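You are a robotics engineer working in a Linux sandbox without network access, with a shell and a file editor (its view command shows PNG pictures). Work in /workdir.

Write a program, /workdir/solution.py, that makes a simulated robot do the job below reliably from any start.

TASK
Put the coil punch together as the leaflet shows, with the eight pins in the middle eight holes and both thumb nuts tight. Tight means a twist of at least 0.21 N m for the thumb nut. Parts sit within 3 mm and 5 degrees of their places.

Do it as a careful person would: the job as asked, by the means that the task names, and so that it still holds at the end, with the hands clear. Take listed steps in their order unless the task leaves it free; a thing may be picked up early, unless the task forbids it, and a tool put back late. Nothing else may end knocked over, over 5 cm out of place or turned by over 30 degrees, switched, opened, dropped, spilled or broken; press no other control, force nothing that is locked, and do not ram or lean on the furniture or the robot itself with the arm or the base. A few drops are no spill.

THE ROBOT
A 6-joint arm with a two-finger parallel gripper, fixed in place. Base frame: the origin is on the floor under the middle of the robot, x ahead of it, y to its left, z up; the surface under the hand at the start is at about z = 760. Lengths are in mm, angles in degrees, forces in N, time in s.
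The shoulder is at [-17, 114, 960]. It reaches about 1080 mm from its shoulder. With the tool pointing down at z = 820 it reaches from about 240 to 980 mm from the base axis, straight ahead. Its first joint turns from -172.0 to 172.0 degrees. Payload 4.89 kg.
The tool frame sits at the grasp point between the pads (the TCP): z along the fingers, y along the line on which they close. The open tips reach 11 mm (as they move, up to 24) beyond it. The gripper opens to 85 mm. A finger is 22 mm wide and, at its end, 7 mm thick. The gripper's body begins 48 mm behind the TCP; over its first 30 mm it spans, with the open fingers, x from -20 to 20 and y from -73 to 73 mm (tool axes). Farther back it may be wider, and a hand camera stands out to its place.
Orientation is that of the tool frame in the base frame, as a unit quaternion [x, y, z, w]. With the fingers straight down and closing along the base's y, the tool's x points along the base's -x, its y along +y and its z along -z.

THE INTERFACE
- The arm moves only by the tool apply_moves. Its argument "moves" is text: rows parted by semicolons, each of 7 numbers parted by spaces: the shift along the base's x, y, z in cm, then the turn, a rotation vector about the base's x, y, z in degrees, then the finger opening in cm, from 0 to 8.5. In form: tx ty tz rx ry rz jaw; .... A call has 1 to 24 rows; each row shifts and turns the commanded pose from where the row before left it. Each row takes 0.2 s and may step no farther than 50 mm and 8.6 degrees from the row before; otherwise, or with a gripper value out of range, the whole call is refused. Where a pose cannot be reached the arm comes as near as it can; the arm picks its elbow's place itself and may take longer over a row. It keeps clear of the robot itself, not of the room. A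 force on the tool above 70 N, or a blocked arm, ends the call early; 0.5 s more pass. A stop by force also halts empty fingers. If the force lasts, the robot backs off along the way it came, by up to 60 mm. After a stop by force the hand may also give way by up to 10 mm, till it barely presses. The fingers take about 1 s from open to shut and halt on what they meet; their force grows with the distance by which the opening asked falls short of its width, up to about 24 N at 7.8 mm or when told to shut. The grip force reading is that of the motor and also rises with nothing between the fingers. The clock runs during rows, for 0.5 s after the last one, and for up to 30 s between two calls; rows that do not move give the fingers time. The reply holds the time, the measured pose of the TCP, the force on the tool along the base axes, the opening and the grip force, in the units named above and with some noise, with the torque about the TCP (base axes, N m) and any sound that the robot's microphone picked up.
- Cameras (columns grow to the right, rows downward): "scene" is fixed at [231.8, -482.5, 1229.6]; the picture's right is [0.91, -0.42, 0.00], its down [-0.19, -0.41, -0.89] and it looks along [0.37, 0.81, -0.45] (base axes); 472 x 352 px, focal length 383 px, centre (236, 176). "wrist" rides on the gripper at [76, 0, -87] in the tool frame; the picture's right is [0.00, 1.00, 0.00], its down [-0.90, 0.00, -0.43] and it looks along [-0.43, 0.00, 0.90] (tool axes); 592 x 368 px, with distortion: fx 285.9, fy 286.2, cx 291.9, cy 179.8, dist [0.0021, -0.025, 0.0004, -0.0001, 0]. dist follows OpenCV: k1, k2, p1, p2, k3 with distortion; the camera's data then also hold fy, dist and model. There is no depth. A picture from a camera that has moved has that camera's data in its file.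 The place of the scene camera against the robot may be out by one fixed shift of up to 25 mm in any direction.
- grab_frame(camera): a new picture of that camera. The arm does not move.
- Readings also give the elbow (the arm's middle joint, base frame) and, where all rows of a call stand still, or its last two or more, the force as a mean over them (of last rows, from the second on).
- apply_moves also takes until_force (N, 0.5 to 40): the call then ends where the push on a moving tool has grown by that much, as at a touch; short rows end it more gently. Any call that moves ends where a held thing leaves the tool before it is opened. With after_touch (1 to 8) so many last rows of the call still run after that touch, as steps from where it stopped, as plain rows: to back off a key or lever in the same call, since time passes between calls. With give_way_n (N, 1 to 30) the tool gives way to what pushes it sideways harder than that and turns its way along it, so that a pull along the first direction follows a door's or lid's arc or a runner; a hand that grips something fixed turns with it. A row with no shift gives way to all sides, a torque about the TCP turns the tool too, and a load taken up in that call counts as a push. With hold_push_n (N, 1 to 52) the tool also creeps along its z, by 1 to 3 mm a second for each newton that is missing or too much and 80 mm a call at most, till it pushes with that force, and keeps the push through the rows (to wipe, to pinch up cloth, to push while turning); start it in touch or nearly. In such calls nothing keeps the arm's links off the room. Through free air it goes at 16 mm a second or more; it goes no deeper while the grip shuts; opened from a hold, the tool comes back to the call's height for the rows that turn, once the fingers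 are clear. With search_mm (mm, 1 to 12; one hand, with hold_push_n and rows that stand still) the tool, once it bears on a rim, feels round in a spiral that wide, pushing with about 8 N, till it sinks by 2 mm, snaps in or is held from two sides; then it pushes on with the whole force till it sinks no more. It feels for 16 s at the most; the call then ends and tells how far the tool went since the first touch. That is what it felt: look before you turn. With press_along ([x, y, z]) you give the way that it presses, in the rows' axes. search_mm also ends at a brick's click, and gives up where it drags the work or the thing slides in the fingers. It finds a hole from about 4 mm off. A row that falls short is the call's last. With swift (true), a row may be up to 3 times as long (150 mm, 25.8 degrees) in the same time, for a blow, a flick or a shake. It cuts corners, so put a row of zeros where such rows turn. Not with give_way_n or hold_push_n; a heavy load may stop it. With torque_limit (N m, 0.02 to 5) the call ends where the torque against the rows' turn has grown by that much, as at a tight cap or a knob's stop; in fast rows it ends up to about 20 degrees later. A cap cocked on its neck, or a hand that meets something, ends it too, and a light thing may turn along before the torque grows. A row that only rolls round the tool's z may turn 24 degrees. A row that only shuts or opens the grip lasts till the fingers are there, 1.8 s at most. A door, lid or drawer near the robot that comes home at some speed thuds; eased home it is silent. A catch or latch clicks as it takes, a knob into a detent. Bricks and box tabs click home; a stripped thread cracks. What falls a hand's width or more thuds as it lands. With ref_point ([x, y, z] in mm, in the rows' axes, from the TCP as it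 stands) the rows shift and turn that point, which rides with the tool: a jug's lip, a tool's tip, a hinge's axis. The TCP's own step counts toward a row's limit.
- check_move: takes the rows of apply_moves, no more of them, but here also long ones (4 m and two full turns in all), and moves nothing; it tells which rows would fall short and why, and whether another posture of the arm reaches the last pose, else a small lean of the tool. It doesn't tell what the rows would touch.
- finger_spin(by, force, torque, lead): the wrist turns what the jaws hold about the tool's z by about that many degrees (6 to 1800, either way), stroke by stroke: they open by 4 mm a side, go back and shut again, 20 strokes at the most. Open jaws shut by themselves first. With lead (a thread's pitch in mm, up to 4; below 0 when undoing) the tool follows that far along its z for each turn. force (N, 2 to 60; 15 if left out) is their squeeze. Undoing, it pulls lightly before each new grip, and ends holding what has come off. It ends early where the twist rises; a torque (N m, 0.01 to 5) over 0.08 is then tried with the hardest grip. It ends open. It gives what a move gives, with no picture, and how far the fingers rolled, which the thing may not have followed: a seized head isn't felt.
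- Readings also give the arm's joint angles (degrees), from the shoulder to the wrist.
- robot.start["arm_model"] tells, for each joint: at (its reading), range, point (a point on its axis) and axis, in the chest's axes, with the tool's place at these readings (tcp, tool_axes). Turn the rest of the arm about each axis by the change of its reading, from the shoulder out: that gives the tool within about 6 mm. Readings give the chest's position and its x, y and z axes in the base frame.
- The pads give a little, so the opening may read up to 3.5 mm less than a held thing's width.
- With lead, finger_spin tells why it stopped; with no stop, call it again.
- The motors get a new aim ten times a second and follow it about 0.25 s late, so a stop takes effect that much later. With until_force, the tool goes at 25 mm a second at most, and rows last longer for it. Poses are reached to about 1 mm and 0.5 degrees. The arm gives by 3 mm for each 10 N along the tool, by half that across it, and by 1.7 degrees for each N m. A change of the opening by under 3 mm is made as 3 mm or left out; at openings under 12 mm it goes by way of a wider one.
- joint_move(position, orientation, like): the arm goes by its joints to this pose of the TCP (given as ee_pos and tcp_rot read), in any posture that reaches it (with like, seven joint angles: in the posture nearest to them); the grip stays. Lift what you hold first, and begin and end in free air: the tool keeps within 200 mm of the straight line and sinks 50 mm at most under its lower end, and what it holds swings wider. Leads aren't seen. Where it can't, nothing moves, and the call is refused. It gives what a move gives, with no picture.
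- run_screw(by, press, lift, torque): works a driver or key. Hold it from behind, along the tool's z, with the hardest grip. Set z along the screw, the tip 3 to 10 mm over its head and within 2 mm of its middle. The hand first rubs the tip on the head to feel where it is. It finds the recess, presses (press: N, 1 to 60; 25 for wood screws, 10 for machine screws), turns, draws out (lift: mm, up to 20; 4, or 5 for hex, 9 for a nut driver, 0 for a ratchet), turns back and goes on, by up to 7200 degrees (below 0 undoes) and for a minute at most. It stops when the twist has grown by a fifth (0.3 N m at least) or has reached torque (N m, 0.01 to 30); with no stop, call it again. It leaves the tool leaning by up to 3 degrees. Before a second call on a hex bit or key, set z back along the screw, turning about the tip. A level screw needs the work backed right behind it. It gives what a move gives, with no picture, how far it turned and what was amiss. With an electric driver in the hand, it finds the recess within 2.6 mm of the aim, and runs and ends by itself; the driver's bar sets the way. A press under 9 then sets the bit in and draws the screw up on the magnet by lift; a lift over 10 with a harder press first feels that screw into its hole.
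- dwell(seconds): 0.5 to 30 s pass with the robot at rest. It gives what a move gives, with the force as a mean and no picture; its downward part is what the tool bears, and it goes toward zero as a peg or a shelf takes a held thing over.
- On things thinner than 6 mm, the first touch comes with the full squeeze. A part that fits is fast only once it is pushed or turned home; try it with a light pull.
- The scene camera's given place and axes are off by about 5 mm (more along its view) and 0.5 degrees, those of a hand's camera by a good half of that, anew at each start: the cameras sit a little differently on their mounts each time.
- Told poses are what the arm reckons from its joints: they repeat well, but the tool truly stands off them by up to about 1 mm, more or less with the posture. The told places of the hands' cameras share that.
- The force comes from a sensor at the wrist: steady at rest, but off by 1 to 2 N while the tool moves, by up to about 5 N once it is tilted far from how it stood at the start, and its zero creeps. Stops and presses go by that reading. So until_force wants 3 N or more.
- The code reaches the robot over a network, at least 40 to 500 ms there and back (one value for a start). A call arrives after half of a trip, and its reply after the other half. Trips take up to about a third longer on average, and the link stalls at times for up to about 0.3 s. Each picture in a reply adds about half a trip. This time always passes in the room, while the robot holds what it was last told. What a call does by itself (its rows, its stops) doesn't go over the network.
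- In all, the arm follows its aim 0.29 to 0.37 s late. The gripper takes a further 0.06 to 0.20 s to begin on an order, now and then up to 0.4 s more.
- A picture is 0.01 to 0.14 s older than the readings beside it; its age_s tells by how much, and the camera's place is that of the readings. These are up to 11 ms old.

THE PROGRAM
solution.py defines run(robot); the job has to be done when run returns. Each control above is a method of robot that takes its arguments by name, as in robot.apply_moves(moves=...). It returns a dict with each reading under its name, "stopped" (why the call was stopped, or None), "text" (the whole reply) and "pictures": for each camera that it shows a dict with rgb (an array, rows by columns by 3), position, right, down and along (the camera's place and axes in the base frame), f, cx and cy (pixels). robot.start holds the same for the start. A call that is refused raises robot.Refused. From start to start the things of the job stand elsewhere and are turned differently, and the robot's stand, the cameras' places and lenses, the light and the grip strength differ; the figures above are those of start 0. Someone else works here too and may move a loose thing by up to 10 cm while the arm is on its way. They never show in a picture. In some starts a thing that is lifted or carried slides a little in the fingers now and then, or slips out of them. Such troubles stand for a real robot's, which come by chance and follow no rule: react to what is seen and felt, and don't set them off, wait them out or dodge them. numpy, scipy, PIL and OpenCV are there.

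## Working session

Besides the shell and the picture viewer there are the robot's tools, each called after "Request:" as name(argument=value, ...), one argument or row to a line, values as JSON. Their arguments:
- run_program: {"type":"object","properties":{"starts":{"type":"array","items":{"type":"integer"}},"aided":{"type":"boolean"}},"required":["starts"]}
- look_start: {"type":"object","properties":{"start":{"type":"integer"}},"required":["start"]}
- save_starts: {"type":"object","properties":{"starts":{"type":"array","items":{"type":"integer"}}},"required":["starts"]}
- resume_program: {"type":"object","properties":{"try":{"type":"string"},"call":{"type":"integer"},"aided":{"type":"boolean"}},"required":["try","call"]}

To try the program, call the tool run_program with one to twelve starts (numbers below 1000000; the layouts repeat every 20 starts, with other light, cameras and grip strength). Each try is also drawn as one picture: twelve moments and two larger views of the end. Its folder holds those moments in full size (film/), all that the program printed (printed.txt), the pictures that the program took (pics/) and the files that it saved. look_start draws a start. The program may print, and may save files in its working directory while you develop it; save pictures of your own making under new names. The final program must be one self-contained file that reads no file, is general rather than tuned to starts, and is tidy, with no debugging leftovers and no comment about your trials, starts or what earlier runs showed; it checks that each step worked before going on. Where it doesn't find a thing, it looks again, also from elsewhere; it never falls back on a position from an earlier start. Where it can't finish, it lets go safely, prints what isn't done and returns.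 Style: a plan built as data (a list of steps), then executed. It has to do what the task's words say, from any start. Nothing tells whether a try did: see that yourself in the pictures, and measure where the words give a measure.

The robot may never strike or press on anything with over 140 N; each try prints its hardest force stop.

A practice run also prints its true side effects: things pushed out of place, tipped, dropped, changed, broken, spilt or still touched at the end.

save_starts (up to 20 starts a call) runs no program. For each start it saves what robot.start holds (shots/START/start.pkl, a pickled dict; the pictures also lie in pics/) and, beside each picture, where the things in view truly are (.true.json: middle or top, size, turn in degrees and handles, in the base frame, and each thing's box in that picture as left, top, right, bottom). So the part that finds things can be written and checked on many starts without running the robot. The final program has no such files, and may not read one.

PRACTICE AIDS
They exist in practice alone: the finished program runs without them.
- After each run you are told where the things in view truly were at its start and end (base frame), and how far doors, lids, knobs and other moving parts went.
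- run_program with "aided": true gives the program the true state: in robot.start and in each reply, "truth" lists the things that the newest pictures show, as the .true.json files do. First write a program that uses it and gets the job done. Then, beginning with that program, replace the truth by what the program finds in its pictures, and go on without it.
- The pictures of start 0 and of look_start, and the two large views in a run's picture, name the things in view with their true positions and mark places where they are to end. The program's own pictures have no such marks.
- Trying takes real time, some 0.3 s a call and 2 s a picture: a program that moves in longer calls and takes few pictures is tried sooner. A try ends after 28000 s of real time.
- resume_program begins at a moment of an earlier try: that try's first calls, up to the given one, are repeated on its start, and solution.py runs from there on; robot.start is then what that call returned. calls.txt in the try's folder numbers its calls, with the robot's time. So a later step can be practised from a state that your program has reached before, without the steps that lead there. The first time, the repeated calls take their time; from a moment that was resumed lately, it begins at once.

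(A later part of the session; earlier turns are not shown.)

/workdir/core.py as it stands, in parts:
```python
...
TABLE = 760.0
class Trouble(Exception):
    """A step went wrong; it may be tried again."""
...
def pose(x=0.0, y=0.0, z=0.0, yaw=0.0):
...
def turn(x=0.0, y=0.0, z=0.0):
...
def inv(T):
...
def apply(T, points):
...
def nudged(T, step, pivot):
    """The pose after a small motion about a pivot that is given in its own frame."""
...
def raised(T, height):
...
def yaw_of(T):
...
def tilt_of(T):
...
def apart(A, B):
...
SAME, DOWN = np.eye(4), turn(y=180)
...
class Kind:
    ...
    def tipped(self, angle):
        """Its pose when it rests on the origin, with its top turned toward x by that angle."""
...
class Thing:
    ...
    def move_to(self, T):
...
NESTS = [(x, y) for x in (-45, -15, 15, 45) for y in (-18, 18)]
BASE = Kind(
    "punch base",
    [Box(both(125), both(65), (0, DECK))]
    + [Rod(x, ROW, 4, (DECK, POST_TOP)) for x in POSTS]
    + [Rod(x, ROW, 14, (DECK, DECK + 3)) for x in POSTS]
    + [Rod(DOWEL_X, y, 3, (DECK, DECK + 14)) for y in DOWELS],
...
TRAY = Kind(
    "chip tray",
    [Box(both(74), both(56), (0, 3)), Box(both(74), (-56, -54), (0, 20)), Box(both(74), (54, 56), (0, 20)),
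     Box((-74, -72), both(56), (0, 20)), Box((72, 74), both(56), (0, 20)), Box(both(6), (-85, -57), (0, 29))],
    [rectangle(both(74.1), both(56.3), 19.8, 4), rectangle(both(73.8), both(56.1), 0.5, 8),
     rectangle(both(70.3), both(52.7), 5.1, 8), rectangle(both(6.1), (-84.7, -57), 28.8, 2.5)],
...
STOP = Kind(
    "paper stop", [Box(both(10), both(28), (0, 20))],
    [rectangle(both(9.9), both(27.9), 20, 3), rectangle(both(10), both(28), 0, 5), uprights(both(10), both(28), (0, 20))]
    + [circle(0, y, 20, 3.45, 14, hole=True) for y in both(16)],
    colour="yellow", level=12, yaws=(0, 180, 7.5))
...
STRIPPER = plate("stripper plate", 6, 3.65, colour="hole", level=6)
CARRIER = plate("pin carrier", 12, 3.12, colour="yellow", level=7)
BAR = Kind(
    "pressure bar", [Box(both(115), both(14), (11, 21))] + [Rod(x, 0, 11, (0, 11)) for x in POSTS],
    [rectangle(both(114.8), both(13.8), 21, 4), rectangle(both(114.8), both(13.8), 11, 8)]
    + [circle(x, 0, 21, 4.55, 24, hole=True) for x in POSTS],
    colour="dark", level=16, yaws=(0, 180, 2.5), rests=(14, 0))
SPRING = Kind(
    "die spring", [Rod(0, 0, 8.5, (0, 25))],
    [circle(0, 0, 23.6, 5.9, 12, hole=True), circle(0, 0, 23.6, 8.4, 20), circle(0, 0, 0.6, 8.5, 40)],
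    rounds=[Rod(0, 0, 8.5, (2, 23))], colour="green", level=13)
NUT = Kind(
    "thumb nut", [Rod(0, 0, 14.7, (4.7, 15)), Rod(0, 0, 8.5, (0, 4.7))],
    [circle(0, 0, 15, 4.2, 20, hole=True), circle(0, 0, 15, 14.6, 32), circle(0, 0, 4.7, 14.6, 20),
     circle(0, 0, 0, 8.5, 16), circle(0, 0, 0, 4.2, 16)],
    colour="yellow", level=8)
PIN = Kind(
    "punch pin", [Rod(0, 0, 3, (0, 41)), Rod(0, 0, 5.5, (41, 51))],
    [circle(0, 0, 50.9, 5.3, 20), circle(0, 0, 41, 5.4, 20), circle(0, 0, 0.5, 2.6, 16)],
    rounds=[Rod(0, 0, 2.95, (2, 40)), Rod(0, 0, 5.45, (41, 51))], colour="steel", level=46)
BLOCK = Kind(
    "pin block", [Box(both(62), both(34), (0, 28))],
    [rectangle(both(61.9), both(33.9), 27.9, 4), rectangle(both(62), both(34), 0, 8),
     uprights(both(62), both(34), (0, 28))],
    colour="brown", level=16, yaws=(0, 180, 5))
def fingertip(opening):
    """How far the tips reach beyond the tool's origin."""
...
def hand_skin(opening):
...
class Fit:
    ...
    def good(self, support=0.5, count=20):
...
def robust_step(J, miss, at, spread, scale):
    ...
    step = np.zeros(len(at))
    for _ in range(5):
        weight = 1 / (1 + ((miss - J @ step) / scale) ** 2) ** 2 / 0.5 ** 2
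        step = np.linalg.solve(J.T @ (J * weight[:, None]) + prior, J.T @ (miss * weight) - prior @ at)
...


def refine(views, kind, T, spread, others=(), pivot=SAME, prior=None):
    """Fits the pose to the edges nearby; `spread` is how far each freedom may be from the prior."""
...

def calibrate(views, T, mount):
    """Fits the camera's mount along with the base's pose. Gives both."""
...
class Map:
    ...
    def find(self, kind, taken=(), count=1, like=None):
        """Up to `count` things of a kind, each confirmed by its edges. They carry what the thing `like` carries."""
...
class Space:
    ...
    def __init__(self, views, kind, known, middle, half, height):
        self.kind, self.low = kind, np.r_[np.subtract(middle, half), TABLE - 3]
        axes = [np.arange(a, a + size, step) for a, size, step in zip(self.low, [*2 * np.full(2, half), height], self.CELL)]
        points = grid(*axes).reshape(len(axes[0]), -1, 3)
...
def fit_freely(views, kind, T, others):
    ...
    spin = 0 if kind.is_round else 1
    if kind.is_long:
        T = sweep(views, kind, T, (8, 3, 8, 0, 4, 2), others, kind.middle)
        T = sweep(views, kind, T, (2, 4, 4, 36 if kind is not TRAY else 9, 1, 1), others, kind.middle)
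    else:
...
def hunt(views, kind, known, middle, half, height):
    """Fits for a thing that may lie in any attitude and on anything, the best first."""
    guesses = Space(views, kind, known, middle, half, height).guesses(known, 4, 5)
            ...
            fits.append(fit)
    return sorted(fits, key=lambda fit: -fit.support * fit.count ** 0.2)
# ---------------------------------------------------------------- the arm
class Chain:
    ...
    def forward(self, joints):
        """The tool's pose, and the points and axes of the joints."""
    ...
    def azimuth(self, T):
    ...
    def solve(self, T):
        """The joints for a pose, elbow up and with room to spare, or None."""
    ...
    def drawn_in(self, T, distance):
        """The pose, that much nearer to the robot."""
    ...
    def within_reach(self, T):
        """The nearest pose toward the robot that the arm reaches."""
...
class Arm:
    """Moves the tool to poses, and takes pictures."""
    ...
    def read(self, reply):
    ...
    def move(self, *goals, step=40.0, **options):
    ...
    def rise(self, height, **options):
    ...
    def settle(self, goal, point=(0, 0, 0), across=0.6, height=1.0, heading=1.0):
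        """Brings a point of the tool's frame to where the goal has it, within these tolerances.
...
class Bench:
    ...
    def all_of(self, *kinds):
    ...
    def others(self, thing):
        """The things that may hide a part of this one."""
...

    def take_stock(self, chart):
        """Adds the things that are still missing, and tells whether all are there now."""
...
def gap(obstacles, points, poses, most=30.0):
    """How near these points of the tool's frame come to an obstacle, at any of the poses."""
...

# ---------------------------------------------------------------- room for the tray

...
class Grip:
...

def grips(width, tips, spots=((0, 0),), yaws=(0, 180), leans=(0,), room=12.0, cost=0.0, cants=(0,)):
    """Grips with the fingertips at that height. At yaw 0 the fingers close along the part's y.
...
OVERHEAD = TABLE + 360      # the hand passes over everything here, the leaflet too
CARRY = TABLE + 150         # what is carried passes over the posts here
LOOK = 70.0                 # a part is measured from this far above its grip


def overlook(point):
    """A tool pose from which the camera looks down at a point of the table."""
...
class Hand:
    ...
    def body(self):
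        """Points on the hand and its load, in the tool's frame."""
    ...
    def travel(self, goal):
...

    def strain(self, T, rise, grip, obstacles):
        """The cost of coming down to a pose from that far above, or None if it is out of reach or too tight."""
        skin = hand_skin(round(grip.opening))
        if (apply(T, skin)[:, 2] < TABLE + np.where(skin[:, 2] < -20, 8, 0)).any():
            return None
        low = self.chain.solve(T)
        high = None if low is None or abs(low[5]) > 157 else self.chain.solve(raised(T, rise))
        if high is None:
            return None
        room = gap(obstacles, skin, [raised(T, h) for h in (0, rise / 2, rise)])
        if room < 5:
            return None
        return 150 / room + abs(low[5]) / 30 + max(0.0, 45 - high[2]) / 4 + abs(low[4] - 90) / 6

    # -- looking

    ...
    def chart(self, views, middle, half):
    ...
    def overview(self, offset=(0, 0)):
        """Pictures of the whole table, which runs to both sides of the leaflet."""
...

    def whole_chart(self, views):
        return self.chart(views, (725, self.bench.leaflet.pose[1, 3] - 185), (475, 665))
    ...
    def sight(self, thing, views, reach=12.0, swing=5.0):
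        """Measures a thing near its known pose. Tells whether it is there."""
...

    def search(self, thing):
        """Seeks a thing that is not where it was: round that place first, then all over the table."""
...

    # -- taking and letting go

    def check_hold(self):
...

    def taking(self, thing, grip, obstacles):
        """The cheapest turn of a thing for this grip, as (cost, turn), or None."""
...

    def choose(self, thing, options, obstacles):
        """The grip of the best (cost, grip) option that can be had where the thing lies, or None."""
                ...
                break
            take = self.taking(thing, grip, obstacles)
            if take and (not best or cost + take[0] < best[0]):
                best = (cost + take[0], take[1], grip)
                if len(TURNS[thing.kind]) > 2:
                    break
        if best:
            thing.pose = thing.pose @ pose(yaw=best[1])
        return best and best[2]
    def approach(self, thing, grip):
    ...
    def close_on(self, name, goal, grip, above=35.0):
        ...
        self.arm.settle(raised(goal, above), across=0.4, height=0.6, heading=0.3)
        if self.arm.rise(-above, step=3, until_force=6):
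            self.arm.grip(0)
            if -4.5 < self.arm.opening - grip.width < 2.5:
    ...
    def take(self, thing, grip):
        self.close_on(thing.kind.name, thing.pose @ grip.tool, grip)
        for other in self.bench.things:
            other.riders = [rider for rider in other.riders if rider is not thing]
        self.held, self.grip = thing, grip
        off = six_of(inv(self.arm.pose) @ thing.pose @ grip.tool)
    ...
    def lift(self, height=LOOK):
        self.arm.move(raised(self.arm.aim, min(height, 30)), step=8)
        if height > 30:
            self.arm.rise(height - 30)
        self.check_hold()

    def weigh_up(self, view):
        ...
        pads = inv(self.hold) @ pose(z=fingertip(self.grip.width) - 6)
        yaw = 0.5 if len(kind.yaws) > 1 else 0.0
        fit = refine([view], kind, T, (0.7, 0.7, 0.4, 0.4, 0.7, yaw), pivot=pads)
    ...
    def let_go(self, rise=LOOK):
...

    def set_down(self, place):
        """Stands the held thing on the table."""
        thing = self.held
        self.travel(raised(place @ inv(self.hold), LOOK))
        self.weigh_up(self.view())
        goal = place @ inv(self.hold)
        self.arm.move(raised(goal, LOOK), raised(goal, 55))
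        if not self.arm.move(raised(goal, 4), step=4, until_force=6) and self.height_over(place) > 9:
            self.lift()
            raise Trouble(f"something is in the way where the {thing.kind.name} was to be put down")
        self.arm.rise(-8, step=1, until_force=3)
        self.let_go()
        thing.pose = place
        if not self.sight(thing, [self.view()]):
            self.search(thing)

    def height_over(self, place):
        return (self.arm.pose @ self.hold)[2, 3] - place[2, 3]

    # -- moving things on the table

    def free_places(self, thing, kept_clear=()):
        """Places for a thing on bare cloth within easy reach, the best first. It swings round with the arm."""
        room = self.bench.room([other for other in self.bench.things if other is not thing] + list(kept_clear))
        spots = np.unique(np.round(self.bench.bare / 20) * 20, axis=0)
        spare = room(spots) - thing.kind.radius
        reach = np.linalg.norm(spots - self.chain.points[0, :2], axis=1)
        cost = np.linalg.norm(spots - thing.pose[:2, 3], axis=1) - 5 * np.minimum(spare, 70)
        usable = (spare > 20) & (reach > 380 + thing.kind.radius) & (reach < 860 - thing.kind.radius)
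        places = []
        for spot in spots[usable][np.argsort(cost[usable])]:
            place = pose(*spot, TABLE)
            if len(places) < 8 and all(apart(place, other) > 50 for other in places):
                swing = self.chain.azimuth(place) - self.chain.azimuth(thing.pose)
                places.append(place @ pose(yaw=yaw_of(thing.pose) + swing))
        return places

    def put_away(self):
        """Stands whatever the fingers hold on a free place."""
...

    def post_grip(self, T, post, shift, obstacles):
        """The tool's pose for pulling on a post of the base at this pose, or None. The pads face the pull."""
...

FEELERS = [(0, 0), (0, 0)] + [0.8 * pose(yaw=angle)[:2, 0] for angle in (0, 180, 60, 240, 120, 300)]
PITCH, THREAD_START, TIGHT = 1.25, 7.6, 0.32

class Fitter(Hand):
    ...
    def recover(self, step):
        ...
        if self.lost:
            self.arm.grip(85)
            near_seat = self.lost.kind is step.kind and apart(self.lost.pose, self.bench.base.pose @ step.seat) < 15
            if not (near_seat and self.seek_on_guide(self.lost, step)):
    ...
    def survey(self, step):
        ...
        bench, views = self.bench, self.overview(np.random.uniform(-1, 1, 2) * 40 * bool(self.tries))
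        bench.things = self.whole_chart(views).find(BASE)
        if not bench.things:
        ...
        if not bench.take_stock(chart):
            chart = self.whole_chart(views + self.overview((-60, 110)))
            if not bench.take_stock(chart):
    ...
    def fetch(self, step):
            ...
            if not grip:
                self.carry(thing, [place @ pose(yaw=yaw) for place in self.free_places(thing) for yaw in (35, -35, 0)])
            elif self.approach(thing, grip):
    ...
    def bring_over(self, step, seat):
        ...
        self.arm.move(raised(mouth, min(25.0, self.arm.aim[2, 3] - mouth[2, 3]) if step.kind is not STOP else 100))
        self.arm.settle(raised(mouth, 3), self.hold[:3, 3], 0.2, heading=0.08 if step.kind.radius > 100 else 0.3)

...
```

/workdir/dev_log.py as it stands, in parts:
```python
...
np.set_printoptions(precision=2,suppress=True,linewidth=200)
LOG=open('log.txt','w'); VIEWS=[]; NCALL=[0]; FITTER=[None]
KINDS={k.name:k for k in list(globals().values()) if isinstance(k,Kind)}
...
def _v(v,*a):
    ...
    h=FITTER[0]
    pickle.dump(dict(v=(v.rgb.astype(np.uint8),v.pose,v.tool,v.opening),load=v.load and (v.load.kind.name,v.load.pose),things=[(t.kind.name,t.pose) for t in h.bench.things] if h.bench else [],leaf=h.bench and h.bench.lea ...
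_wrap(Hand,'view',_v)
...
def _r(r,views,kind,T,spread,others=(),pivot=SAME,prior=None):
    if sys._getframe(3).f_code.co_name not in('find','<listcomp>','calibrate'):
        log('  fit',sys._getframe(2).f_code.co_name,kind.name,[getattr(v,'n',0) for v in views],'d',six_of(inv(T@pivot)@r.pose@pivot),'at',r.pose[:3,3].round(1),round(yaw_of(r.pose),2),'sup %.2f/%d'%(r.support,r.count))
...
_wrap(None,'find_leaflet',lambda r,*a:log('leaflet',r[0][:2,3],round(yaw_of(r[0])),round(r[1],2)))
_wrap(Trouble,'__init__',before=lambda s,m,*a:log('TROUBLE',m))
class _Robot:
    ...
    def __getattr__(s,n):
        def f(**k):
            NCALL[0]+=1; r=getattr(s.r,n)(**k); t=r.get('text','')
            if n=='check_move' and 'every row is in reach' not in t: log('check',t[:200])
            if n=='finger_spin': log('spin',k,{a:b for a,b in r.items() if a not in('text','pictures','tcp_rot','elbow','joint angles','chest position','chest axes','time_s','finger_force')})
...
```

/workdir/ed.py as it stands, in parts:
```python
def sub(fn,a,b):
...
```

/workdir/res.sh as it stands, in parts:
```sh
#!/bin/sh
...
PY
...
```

```bash
cd /workdir && python - <<'E'
from ed import *
sub('d2','(2, 4, 4, 36 if kind is not TRAY else 9, 1, 1)','(2, 4, 4, 36, 1, 1)')
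# ---- bench
sub('f','''    def take_stock(''','''    def empty_nests(self):
        block = self.all_of(BLOCK)[0]
        nests = [block.pose @ pose(x, y, 4) for x, y in NESTS]
        return [nest for nest in nests if all(apart(nest, pin.pose) > 10 for pin in block.riders)]

    def detach(self, thing):
        for other in self.things:
            other.riders = [rider for rider in other.riders if rider is not thing]

    def take_stock(''')
sub('f','''# ---------------------------------------------------------------- room for the tray''','''def headroom(obstacles, points):
    """How far these points are above the obstacles right under them."""
    low = points[points[:, 2] < points[:, 2].min() + 130]
    near = obstacles.data[obstacles.query_ball_point(low.mean(0), 220)]
    pairs = cKDTree(low[:, :2]).sparse_distance_matrix(cKDTree(near[:, :2]), 3.6, output_type="ndarray")
    return (low[pairs["i"], 2] - near[pairs["j"], 2]).min(initial=30)


# ---------------------------------------------------------------- room for the tray''')
cut('f','def grips(',None,'''def grips(width, tips, spots=((0, 0),), yaws=(0, 180), leans=(0,), room=12.0, cost=0.0, cants=(0,), lying=SAME):
    """Grips with the fingertips at that height, for a part that lies so. At yaw 0 the fingers close along y.

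    A lean turns the hand about that line; a cant tilts the line itself.
    """
    found = []
    for (x, y), yaw, lean, cant in product(spots, yaws, leans, cants):
        height = tips + 5 + 11 * np.sin(np.radians(abs(lean))) + (width + room) / 2 * np.sin(np.radians(abs(cant)))
        tool = pose(x, y, height, yaw) @ DOWN @ turn(x=cant) @ turn(y=lean) @ pose(z=5 - fingertip(width))
        found.append(Grip(inv(lying) @ tool, width, width + room, cost + abs(lean) / 5 + abs(cant)))
    return found


def turns(yaws, reversible=None):
    flips = [SAME] + ([nudged(SAME, (0, 0, 0, 180, 0, 0), reversible.middle)] if reversible else [])
    return [flip @ pose(yaw=yaw) for flip in flips for yaw in yaws]


ROUND = tuple(range(0, 360, 20))
LEANS = (0, -15, 15, -30, 30, -45, 45, -60, 60)
CANTS = (-10, 10, -20, 20)
HANDLE, MIDDLE = [(0, -72.5)], [(0, 0), (-20, 0), (20, 0)]
ALONG = MIDDLE + [(x, 0) for x in (-45, 45, -70, 70)]

# For each part: the turns that leave it the same, and the grips to fit it with.
TURNS = {TRAY: [SAME], STOP: turns((0, 180), STOP), STRIPPER: [SAME], CARRIER: [SAME], BAR: turns((0, 180)),
         SPRING: turns(ROUND, SPRING), NUT: turns(ROUND), PIN: turns(ROUND)}
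GRIPS = {TRAY: grips(13, 9, HANDLE, (-90,), room=16) + grips(13, 9, HANDLE, (90,), room=16, cost=15),
         STOP: grips(20, 5, yaws=(90, -90)),
         STRIPPER: grips(34, -1) + grips(34, 1.2, cost=10), CARRIER: grips(34, 1.2),
         BAR: grips(28, 8, [(25, 0)], (180,)) + grips(28, 8, [(-25, 0)], (0,)) + grips(28, 8, cost=10),
         SPRING: grips(18, 13, yaws=ROUND[::2]), NUT: grips(30, 3, yaws=ROUND[::2]),
         PIN: grips(11, 42.5, [(3, 0)], (180,)) + grips(11, 42.5, [(3, 0)], (0,), cost=5)}

# How a small part lies on its side, and the leaning grips with which it can be stood up from there.
LYING = {PIN: PIN.tipped(86.5), SPRING: SPRING.tipped(90), STOP: STOP.tipped(90), NUT: NUT.tipped(90)}
RIGHTING = {PIN: grips(11, 0.5, [(17.5, 0)], (180,), (-15, -20), room=9, lying=LYING[PIN]),
            SPRING: grips(17, 1, [(2, 0)], (180,), (-30,), lying=LYING[SPRING]),
            STOP: grips(56, 1, [(4, 0)], (180,), (-30,), lying=LYING[STOP]),
            NUT: grips(30, 3, [(5, 0)], (180,), (-30,), lying=LYING[NUT])}

# The grips that merely move a part.
MOVING_GRIPS = {
    TRAY: grips(13, 9, HANDLE, (90, -90), LEANS, room=16)
    + grips(3, 7, [(73, 0), (-73, 0), (73, 35), (-73, 35), (73, -35), (-73, -35)], (90, -90), LEANS, 18, 8)
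    + grips(3, 7, [(0, 55), (50, 55), (-50, 55), (45, -55), (-45, -55)], (0, 180), LEANS, 18, 8),
    STOP: grips(20, 5, yaws=(90, -90), leans=LEANS) + grips(56, 5, leans=LEANS, cost=6) + RIGHTING[STOP]
    + grips(20, 8, [(0, 0), (0, -18), (0, 18)], (90, -90), LEANS[:5], cost=6, lying=LYING[STOP]),
    STRIPPER: grips(34, 1.2, MIDDLE, leans=LEANS) + grips(34, -7, MIDDLE, leans=LEANS, cants=CANTS)
    + grips(34, 1.2, ALONG[3:], leans=LEANS[:5], cost=15),
    CARRIER: grips(34, 1.2, MIDDLE, leans=LEANS) + grips(34, -3, MIDDLE, leans=LEANS, cants=CANTS)
    + grips(34, 1.2, ALONG[3:], leans=LEANS[:5], cost=15),
    BAR: grips(28, 8, MIDDLE, leans=LEANS) + grips(28, 2, MIDDLE, leans=LEANS, cants=CANTS)
    + grips(28, 8, ALONG[3:], leans=LEANS[:5], cost=15),
    SPRING: grips(18, 7, yaws=(0,), leans=LEANS) + RIGHTING[SPRING]
    + grips(17, 2, leans=LEANS[:5], room=9, lying=LYING[SPRING])
    + grips(25, 2, yaws=(90, -90), leans=LEANS[:5], room=9, cost=5, lying=LYING[SPRING]),
    NUT: grips(30, 3, yaws=(0,), leans=LEANS) + RIGHTING[NUT] + grips(30, 5, leans=LEANS[:5], lying=LYING[NUT])
    + grips(30, 1, [(-2, 0)], (180,), (-30,), lying=NUT.tipped(180)) + grips(30, 2, yaws=(0,), lying=NUT.tipped(180)),
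    PIN: RIGHTING[PIN] + grips(11, 0.5, [(17.5, 0), (25, 0)], room=8, cost=4, lying=LYING[PIN])
    + grips(6, 0.5, [(0, 0), (-15, 0), (-25, 0)], room=8, cost=8, lying=LYING[PIN])
    + grips(11, -5, [(19, 0)], leans=LEANS[3:], room=9, lying=LYING[PIN])
    + grips(6, -6, [(0, 0), (-16, 0)], leans=LEANS[3:], room=9, cost=4, lying=LYING[PIN])}
POST_GRIPS = grips(8, 57, room=24)


def squared_up(kind, T):
    """A fitted pose, made exactly upright if it nearly rests so; a round thing is rolled to have its x downward."""
    T = min((T @ other for other in TURNS[kind]), key=lambda same: round(tilt_of(same)))
    rest = TABLE + min(kind.rests, key=lambda rest: abs(TABLE + rest - T[2, 3]))
    if tilt_of(T) < (2.5 if kind.radius > 50 else 8):
        return pose(*(T @ kind.middle)[:2, 3], rest if abs(T[2, 3] - rest) < 3.5 else T[2, 3], yaw_of(T))
    return T @ pose(yaw=np.degrees(np.arctan2(-T[2, 1], -T[2, 0]))) if kind.is_round else T
''')
# ---- hand
cut('g','    def strain(','    # -- looking','''    def strain(self, T, rise, grip, obstacles):
        """The cost of coming down to a pose from that far above, or None if it is out of reach or too tight."""
        skin, cant = hand_skin(round(grip.opening)), abs(T[2, 1])
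        if cant > 0.5 or (apply(T, skin)[:, 2] < TABLE + np.where(skin[:, 2] < -20, 8, -1.2)).any():
            return None
        low = self.chain.solve(T)
        high = None if low is None or abs(low[5]) > 157 else self.chain.solve(raised(T, rise))
        if high is None or self.chain.forward(low)[1][3:, 2].min() < TABLE + 85:
            return None
        room = gap(obstacles, skin, [raised(T, h) for h in (0, rise / 2, rise)])
        if room < 5 and headroom(obstacles, apply(T, skin)) < -1.2:
            return None
        return 150 / max(room, 4) + 30 * cant + abs(low[5]) / 30 + max(0.0, 45 - high[2]) / 4 + abs(low[4] - 90) / 6

''')
cut('g','    def search(self, thing):','    # -- taking and letting go','''    def look_round(self, point, level):
        """Views of a point of the table from three sides, with the hand at that level or as near it as is safe."""
        above = pose(*point, level, self.chain.azimuth(pose(*point))) @ DOWN
        obstacles, views = self.bench.obstacles(), []
        for yaw in (-100, 0, 100):
            stands = (self.chain.within_reach(self.chain.drawn_in(raised(above @ pose(yaw=yaw) @ pose(x=35), up), back))
                      for up, back in ((0, 0), (40, 0), (40, 50), (90, 60), (140, 80)))
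            for stand in stands:
                if gap(obstacles, self.body(), [stand]) > 25:
                    self.travel(stand)
                    views.append(self.view())
                    break
        return views

    def find_in_nest(self, pin):
        block = self.bench.all_of(BLOCK)[0]
        self.search(block)
        views = self.look_round(block.pose[:2, 3], CARRY + 20)
        self.sight(block, views)
        for nest in self.bench.empty_nests():
            pin.pose = nest
            if refine(views, PIN, nest, (1, 1, 0.5, 1, 1, 0), self.bench.others(pin)).good(0.6, 40):
                block.riders.append(pin)
                return True
        return False

    def search(self, thing):
        """Seeks a thing that is not where it was: round that place first, then all over the table."""
        self.arm.grip(85)
        self.bench.detach(thing)
        kind, middle = thing.kind, thing.middle[:2, 3]
        if kind is PIN and self.find_in_nest(thing):
            return
        known = [other for other in self.bench.things if other is not thing and other not in thing.riders]
        for nearby in (True, False):
            views = self.look_round(middle, OVERHEAD) if nearby else self.overview() + self.overview((-60, 110))
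            window = (middle, 190 + kind.radius) if nearby else self.whole_table()
            if kind in (BASE, BLOCK):
                for found in self.chart(views, *window).find(kind, like=thing):
                    return thing.move_to(found.pose)
                continue
            for guess in hunt(views, kind, known, *window, 140 if nearby else 36)[:3]:
                thing.pose = guess.pose
                spot = thing.middle[:2, 3]
                for fit in hunt(self.look_round(spot, CARRY + 20), kind, known, spot, kind.radius + 45, 140)[:1]:
                    if fit.good(0.55):
                        return thing.move_to(squared_up(kind, fit.pose))
        thing.pose = pose(*middle, TABLE)
        raise Trouble(f"the {kind.name} is not to be found")

''')
cut('g','    def whole_chart','    def calibrate','''    def whole_table(self):
        return (725, self.bench.leaflet.pose[1, 3] - 185), (475, 665)

''')
import re
s=open('src/h_work.py').read(); s=s.replace('self.whole_chart(views + self.overview((-60, 110)))','self.chart(views + self.overview((-60, 110)), *self.whole_table())').replace('self.whole_chart(views)','self.chart(views, *self.whole_table())').replace('kind.radius > 100','kind.is_long'); open('src/h_work.py','w').write(s)
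sub('d2','[*2 * np.full(2, half), height]','[*np.multiply(half, (2, 2)), height]')
sub('d2','''    return sorted(fits, key=lambda fit: -fit.support * fit.count ** 0.2)''','''    fits.sort(key=lambda fit: -fit.support * fit.count ** 0.2)
    middles = [fit.pose @ kind.middle for fit in fits]
    return [fit for i, fit in enumerate(fits) if all(apart(middles[i], better) > 30 for better in middles[:i])]''')
sub('d2','"""Fits for a thing that may lie in any attitude and on anything, the best first."""','"""Fits at different places, the best first, for a thing that may lie in any attitude and on anything."""')
cut('g','    def taking(','    def choose','''    def taking(self, kind, T, grip, obstacles):
        """The cheapest of the poses that are the same as this one for that grip, as (cost, pose), or None."""
        options = [(self.strain(T @ other @ grip.tool, LOOK, grip, obstacles), T @ other) for other in TURNS[kind]]
        return min((option for option in options if option[0] is not None), key=lambda option: option[0], default=None)

''')
sub('g','take = self.taking(thing, grip, obstacles)\n            if take and','take = self.taking(thing.kind, thing.pose, grip, obstacles)\n            if take and')
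sub('g','if len(TURNS[thing.kind]) > 2:','if thing.kind.is_round:')
sub('g','thing.pose = thing.pose @ pose(yaw=best[1])','thing.pose = best[1]')
sub('g','''        if self.arm.rise(-above, step=3, until_force=6):
''','''        if self.arm.move(raised(self.arm.aim, 4 - above), step=3, until_force=6):
            self.arm.rise(-4, step=1, until_force=4)
        if (self.arm.pose - goal)[2, 3] < 2.2:
''')
sub('g','''        for other in self.bench.things:
            other.riders = [rider for rider in other.riders if rider is not thing]
        self.held, self.grip''','''        self.bench.detach(thing)
        self.held, self.grip''')
sub('g','''        self.arm.move(raised(self.arm.aim, min(height, 30)), step=8)
        if height > 30:
            self.arm.rise(height - 30)
        self.check_hold()
''','''        free = self.arm.rise(min(height, 30), step=5, until_force=25)
        if free and height > 30:
            self.arm.rise(height - 30)
        self.check_hold()
        if not free:
            raise Trouble(f"the {self.held.kind.name} is caught")
''')
sub('g','yaw = 0.5 if len(kind.yaws) > 1 else 0.0','yaw = 0.0 if kind.is_round else 0.5')
cut('g','    def set_down(self, place):','    def height_over','''    def set_down(self, place):
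        """Puts the held thing on the table."""
        thing = self.held
        if thing.kind is PIN and tilt_of(place) < 10:
            return self.put_in_nest(place)
        self.travel(raised(place @ inv(self.hold), LOOK))
        self.weigh_up(self.view())
        goal = place @ inv(self.hold)
        self.arm.move(raised(goal, LOOK), raised(goal, 55))
        if not self.arm.move(raised(goal, 4), step=4, until_force=6) and self.height_over(place) > 9:
            self.lift()
            raise Trouble(f"something is in the way where the {thing.kind.name} was to be put down")
        self.arm.rise(-12, step=1, until_force=3)
        self.let_go()
        thing.pose = place
        if not self.sight(thing, [self.view()]):
            self.search(thing)

    def put_in_nest(self, place):
        """Brings the tip of the held pin into a nest of the block, and lets it slide home."""
        pin, block = self.held, self.bench.all_of(BLOCK)[0]
        seat = inv(block.pose) @ place
        for offset in FEELERS:
            self.travel(raised(block.pose @ seat @ inv(self.hold), 45))
            view = self.view()
            self.weigh_up(view)
            self.sight(block, [view], 6)
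            self.arm.settle(raised(block.pose @ seat @ pose(*offset) @ inv(self.hold), 11), self.hold[:3, 3], 0.3)
            if self.arm.rise(-14, step=1, until_force=4):
                self.let_go()
                pin.pose = raised(block.pose @ seat, -NEST_DROP)
                return block.riders.append(pin)
            self.lift(30)
        raise Trouble("the pin does not go back into the block")

''')
cut('g','    def put_away(self):','    def post_grip','''    def havens(self, thing):
        """Places from which a part is easier to take: upright ones first, then those that lead toward standing it up."""
        kind, free = thing.kind, self.free_places(thing)
        if kind is PIN:
            yield from (raised(nest, NEST_DROP) for nest in self.bench.empty_nests())
        else:
            yield from (place @ pose(yaw=yaw) for place in free for yaw in ((0,) if kind.is_round else (35, -35, 0)))
        if kind in LYING:
            obstacles = self.bench.obstacles(without=[thing])
            for lift, place, yaw in product((0, 6), free, (180, 120, 240, 70, 290)):
                T = pose(*place[:3, 3], self.chain.azimuth(place) + yaw) @ LYING[kind]
                if self.taking(kind, T, RIGHTING[kind][0], obstacles):
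                    yield raised(T, lift)
            yield from (place @ kind.tipped(180) for place in free if kind is NUT)

    def put_away(self):
        """Puts whatever the fingers hold on a free place."""
        thing = self.held
        thing.pose = self.arm.pose @ self.hold
        obstacles = self.bench.obstacles(without=[thing])
        for place in self.havens(thing):
            put = self.taking(thing.kind, place, self.grip, obstacles)
            if put:
                return self.set_down(put[1])
        raise Trouble(f"there is no place for the {thing.kind.name}")

    def carry(self, thing, places):
        """Moves a thing to the first of these places that the hand can serve, if it still lies where it did."""
        kind, obstacles = thing.kind, self.bench.obstacles(without=[thing])
        takes = [(take[0] + grip.cost, take[1], grip) for grip in MOVING_GRIPS[kind]
                 for take in [self.taking(kind, thing.pose, grip, obstacles)] if take]
        takes.sort(key=lambda take: take[0])
        for place in places if takes else ():
            for _, turned, grip in takes[:10]:
                put = self.taking(kind, place, grip, obstacles)
                if put:
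                    thing.pose = turned
                    if self.approach(thing, grip):
                        self.take(thing, grip)
                        self.lift()
                        self.set_down(put[1])
                    return
        raise Trouble(f"there is no grip for the {kind.name}")

''')
sub('g','''LOOK = 70.0                 # a part is measured from this far above its grip
''','''LOOK = 70.0                 # a part is measured from this far above its grip
NEST_DROP = 17.0            # a pin that is put back is let go this far above the bottom of its nest
FEELERS = [(0, 0), (0, 0)] + [0.8 * pose(yaw=angle)[:2, 0] for angle in (0, 180, 60, 240, 120, 300)]
''')
sub('h','FEELERS = [(0, 0), (0, 0)] + [0.8 * pose(yaw=angle)[:2, 0] for angle in (0, 180, 60, 240, 120, 300)]\n','')
sub('h','''self.carry(thing, [place @ pose(yaw=yaw) for place in self.free_places(thing) for yaw in (35, -35, 0)])''','self.carry(thing, self.havens(thing))')
sub('h','''        for _ in range(5):
            thing = min(''','''        for _ in range(8):
            thing = min(''')
sub('h','''            self.arm.grip(85)
            near_seat''','''            self.arm.grip(85)
            near_seat''')
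E
cat > dev_chaos.py <<'E'

# forced slips: CHAOS maps kind name -> how many times
_rng=np.random.default_rng(); _left={}
def _chaos_follow(arm,poses,jaw=None,rest=0,**o):
    h=FITTER[0]; who=sys._getframe(1).f_code.co_name
    if h.held and not o and who=='travel' and len(poses)>4 and _left.get(h.held.kind.name,0)>0 and h.grip in GRIPS.get(h.held.kind,[])+MOVING_GRIPS[TRAY]:
        _left[h.held.kind.name]-=1
        n=int(_rng.integers(0,min(len(poses),20)+1)); some=(poses+[poses[-1]]*4)[:n+3]
        rows=arm.rows(some).split('; '); w=arm.opening
        rows=[r if i<n else ' '.join(r.split()[:6]+['%.2f'%(min(85,w+10)/10)]) for i,r in enumerate(rows)]
        arm.read(arm.robot.apply_moves(moves='; '.join(rows))); arm.aim=arm.pose
        _follow0(arm,[],jaw=0,rest=3); log('DROP',h.held.kind.name,n,len(poses),arm.pose[:3,3]); return False
    return _follow0(arm,poses,jaw,rest,**o)
_follow0=Arm.follow; Arm.follow=_chaos_follow
E
python - <<'E'
s=open('/workdir/dev_log.py').read()
s=s.replace("leaf=h.bench and h.bench.leaflet.pose),open","leaf=h.bench and h.bench.leaflet.pose,truth=TRUTH[0]),open").replace("FITTER=[None]","FITTER=[None]; TRUTH=[None]")
s=s.replace("            if n=='check_move' and","            if n=='grab_frame': TRUTH[0]=r.get('truth')\n            if n=='check_move' and")
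s=s.replace("not in('find','<listcomp>','calibrate'):","not in('find','<listcomp>','calibrate','hunt'):")
s=s.replace("_wrap(Trouble,","""def _h(r,views,kind,known,middle,half,height):
    log('HUNT',kind.name,[v.n for v in views],'|'.join('%s t%.0f y%.0f %.2f/%d'%(((f.pose@kind.middle)[:3,3]).round(),tilt_of(f.pose),yaw_of(f.pose),f.support,f.count) for f in r[:3]))
    pickle.dump(([v.n for v in views],kind.name,[(t.kind.name,t.pose) for t in known],middle,half,height),open(f'h{views[0].n:03d}.pkl','wb'))
_wrap(None,'hunt',_h)
_wrap(Hand,'take',before=lambda s,t,g:log('take',t.kind.name,'w',g.width,'tilt %.0f tool tilt %.0f'%(tilt_of(t.pose),180-tilt_of(t.pose@g.tool))))
_wrap(Hand,'set_down',before=lambda s,p:log('set_down',p[:3,3].round(),'tilt %.0f tool tilt %.0f'%(tilt_of(p),180-tilt_of(p@inv(s.hold)))))
_wrap(Trouble,""")
open('/workdir/dev_log.py','w').write(s)
E
echo "_left.update({'punch pin':3})" > dev_x.py; ./res.sh 033_start54 304 10 "dev_chaos.py dev_x.py" && OMP_NUM_THREADS=1 python t_room.py 3 2>&1 | tail -3; python -m pyflakes core.py 2>/dev/null | head
```

```text
033_start54
3 11s drag -98.0 [-130.  -75.]; tray lean 0 w13; |
```

Request:
resume_program(
  try="033_start54",
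  call=304,
  aided=true,
)

```text
start 54: the program ran to its end; ended at 1064 s after 215 calls; force stops 0; side effects: none; picture: runs/035_start54/film.png
truly, at the start (base frame, mm): punch base middle [833.0, 137.0, 823.0], turned -78.0 degrees; chip tray middle [917.0, -126.0, 775.0], turned -100.0 degrees; paper stop middle [672.0, 57.0, 770.0], turned -113.0 degrees; stripper plate middle [716.0, 445.0, 777.0], turned -92.0 degrees; pin carrier middle [781.0, 443.0, 780.0], turned -92.0 degrees; pressure bar middle [846.0, 440.0, 784.0], turned -92.0 degrees; punch pin middle [757.0, -78.0, 790.0], turned -91.0 degrees; punch pin middle [756.0, -108.0, 790.0], turned -91.0 degrees; punch pin middle [756.0, -138.0, 790.0], turned -91.0 degrees; punch pin middle [755.0, -168.0, 790.0], turned -91.0 degrees; punch pin middle [793.0, -78.0, 790.0], turned -91.0 degrees; punch pin middle [792.0, -108.0, 790.0], turned -91.0 degrees; punch pin middle [792.0, -138.0, 790.0], turned -91.0 degrees; punch pin middle [791.0, -168.0, 790.0], turned -91.0 degrees; die spring middle [669.0, 194.0, 772.0], turned -58.0 degrees; die spring middle [1055.0, -63.0, 772.0], turned 11.0 degrees
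truly, at the end (base frame, mm): punch base middle [833.0, 137.0, 823.0], turned -78.0 degrees; chip tray middle [808.0, 132.0, 783.0], turned -78.0 degrees; paper stop middle [789.0, 192.0, 810.0], turned -78.0 degrees; stripper plate middle [858.0, 142.0, 806.0], turned -78.0 degrees; pin carrier middle [857.0, 142.0, 840.0], turned -78.0 degrees; pressure bar middle [846.0, 440.0, 784.0], turned -92.0 degrees; punch pin middle [757.0, -78.0, 790.0], turned -91.0 degrees; punch pin middle [756.0, -108.0, 790.0], turned -91.0 degrees; punch pin middle [756.0, -138.0, 790.0], turned -91.0 degrees; punch pin middle [755.0, -168.0, 790.0], turned -91.0 degrees; punch pin middle [858.0, -11.0, 765.0], turned 62.0 degrees; punch pin middle [792.0, -108.0, 790.0], turned -91.0 degrees; punch pin middle [792.0, -138.0, 790.0], turned -91.0 degrees; punch pin middle [791.0, -168.0, 790.0], turned -91.0 degrees; die spring middle [837.0, 238.0, 821.0], turned -66.0 degrees; die spring middle [879.0, 47.0, 821.0], turned 68.0 degrees
pin 1 in its hole: the punch pin has slipped out of the fingers
pin 1 in its hole: the punch pin has slipped out of the fingers
pin 1 in its hole: the punch pin is not to be found
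pin 1 in its hole: there is no grip for the punch pin
pin 1 in its hole: there is no grip for the punch pin
pin 1 in its hole: there is no grip for the punch pin
Not done: pin 1 in its hole; pin 2 in its hole; pin 3 in its hole
```

```bash
cd /workdir && ./lg 035 | grep -v 'settle\|move .* OK' | cut -c1-190
```

```text
[304] == 7 pin 1 in its hole t=613 cpu=1
[309] fit measure punch pin [0] d [0.14 0.35 -0.08 0. -0. 0.] at [793.3 -78.6 763.9] 48.48 sup 0.82/50
[309] take punch pin w 11 tilt 0 tool tilt 0
[319] DROP punch pin 0 34 [798. -67.9 976.7]
[319] TROUBLE the punch pin has slipped out of the fingers
[342] fit measure pin block [4, 5, 6] d [0.2 0.07 -0.06 0. -0. -0.04] at [774.1 -123.3 759.9] 88.44 sup 0.95/352
[342] fit find_in_nest punch pin [4, 5, 6] d [-0.88 -0.42 -0.19 -0.24 0.95 0.] at [793.8 -79.7 763.8] 88.44 sup 0.76/154
[342] == 7 pin 1 in its hole t=688 cpu=3
[346] fit measure punch pin [7] d [-0.23 0.46 -0.08 0. 0. 0.] at [793.1 -78.4 763.9] 48.44 sup 0.83/52
[346] take punch pin w 11 tilt 0 tool tilt 0
[356] SOUND thud
[357] DROP punch pin 10 34 [827.1 21.8 977.4]
[357] TROUBLE the punch pin has slipped out of the fingers
[379] fit measure pin block [11, 12, 13] d [-0.33 0.3 -0.12 -0. 0. 0.] at [773.9 -123.3 759.9] 88.47 sup 0.95/357
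[379] fit find_in_nest punch pin [11, 12, 13] d [-0.05 0.48 1.14 1.96 0.31 -0.] at [792.6 -78.8 765.] 88.46 sup 0.20/159
[389] HUNT punch pin [14, 15, 16] [990. 71. 830.] t101 y77 0.61/257
[399] HUNT punch pin [17, 18, 19] [959. 80. 788.] t102 y-95 0.49/255|[1019. 61. 886.] t109 y-108 0.50/194
[447] HUNT punch pin [20, 21, 22, 23, 24, 25, 26, 27, 28, 29, 30, 31, 32, 33, 34, 35, 36, 37, 38, 39, 40, 41, 42, 43] [989. 245. 785.] t80 y67 0.46/1049|[1009. 375. 778.] t94 y58 0.46/829
[456] HUNT punch pin [44, 45, 46] [985. 250. 792.] t78 y66 0.42/256|[1026. 260. 860.] t120 y-88 0.35/257
[466] HUNT punch pin [47, 48, 49] [1000. 381. 765.] t89 y-95 0.41/254|[992. 346. 771.] t96 y73 0.40/263|[1043. 356. 849.] t91 y80 0.38/260
[466] TROUBLE the punch pin is not to be found
[489] fit measure pin block [53, 54, 55] d [-0.51 -0.04 -0.31 -0. 0. -0.06] at [773.8 -123.5 759.7] 88.48 sup 0.95/357
[489] fit find_in_nest punch pin [53, 54, 55] d [-0.22 0.36 0.22 0.61 0.74 -0.] at [792.7 -79.2 763.9] 88.47 sup 0.16/157
[499] HUNT punch pin [56, 57, 58] [993. 88. 829.] t94 y-98 0.59/254|[961. 74. 784.] t111 y80 0.55/257
[509] HUNT punch pin [59, 60, 61] [961. 81. 784.] t91 y-100 0.50/254|[1007. 66. 879.] t103 y67 0.46/196
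[519] HUNT punch pin [62, 63, 64] [961. 80. 784.] t91 y84 0.58/256|[1003. 110. 833.] t132 y-57 0.41/256
[519] == 7 pin 1 in its hole t=1064 cpu=87
[519] TROUBLE there is no grip for the punch pin
[519] == 7 pin 1 in its hole t=1064 cpu=91
[519] TROUBLE there is no grip for the punch pin
[519] == 7 pin 1 in its hole t=1064 cpu=95
[519] TROUBLE there is no grip for the punch pin
[519] END
```

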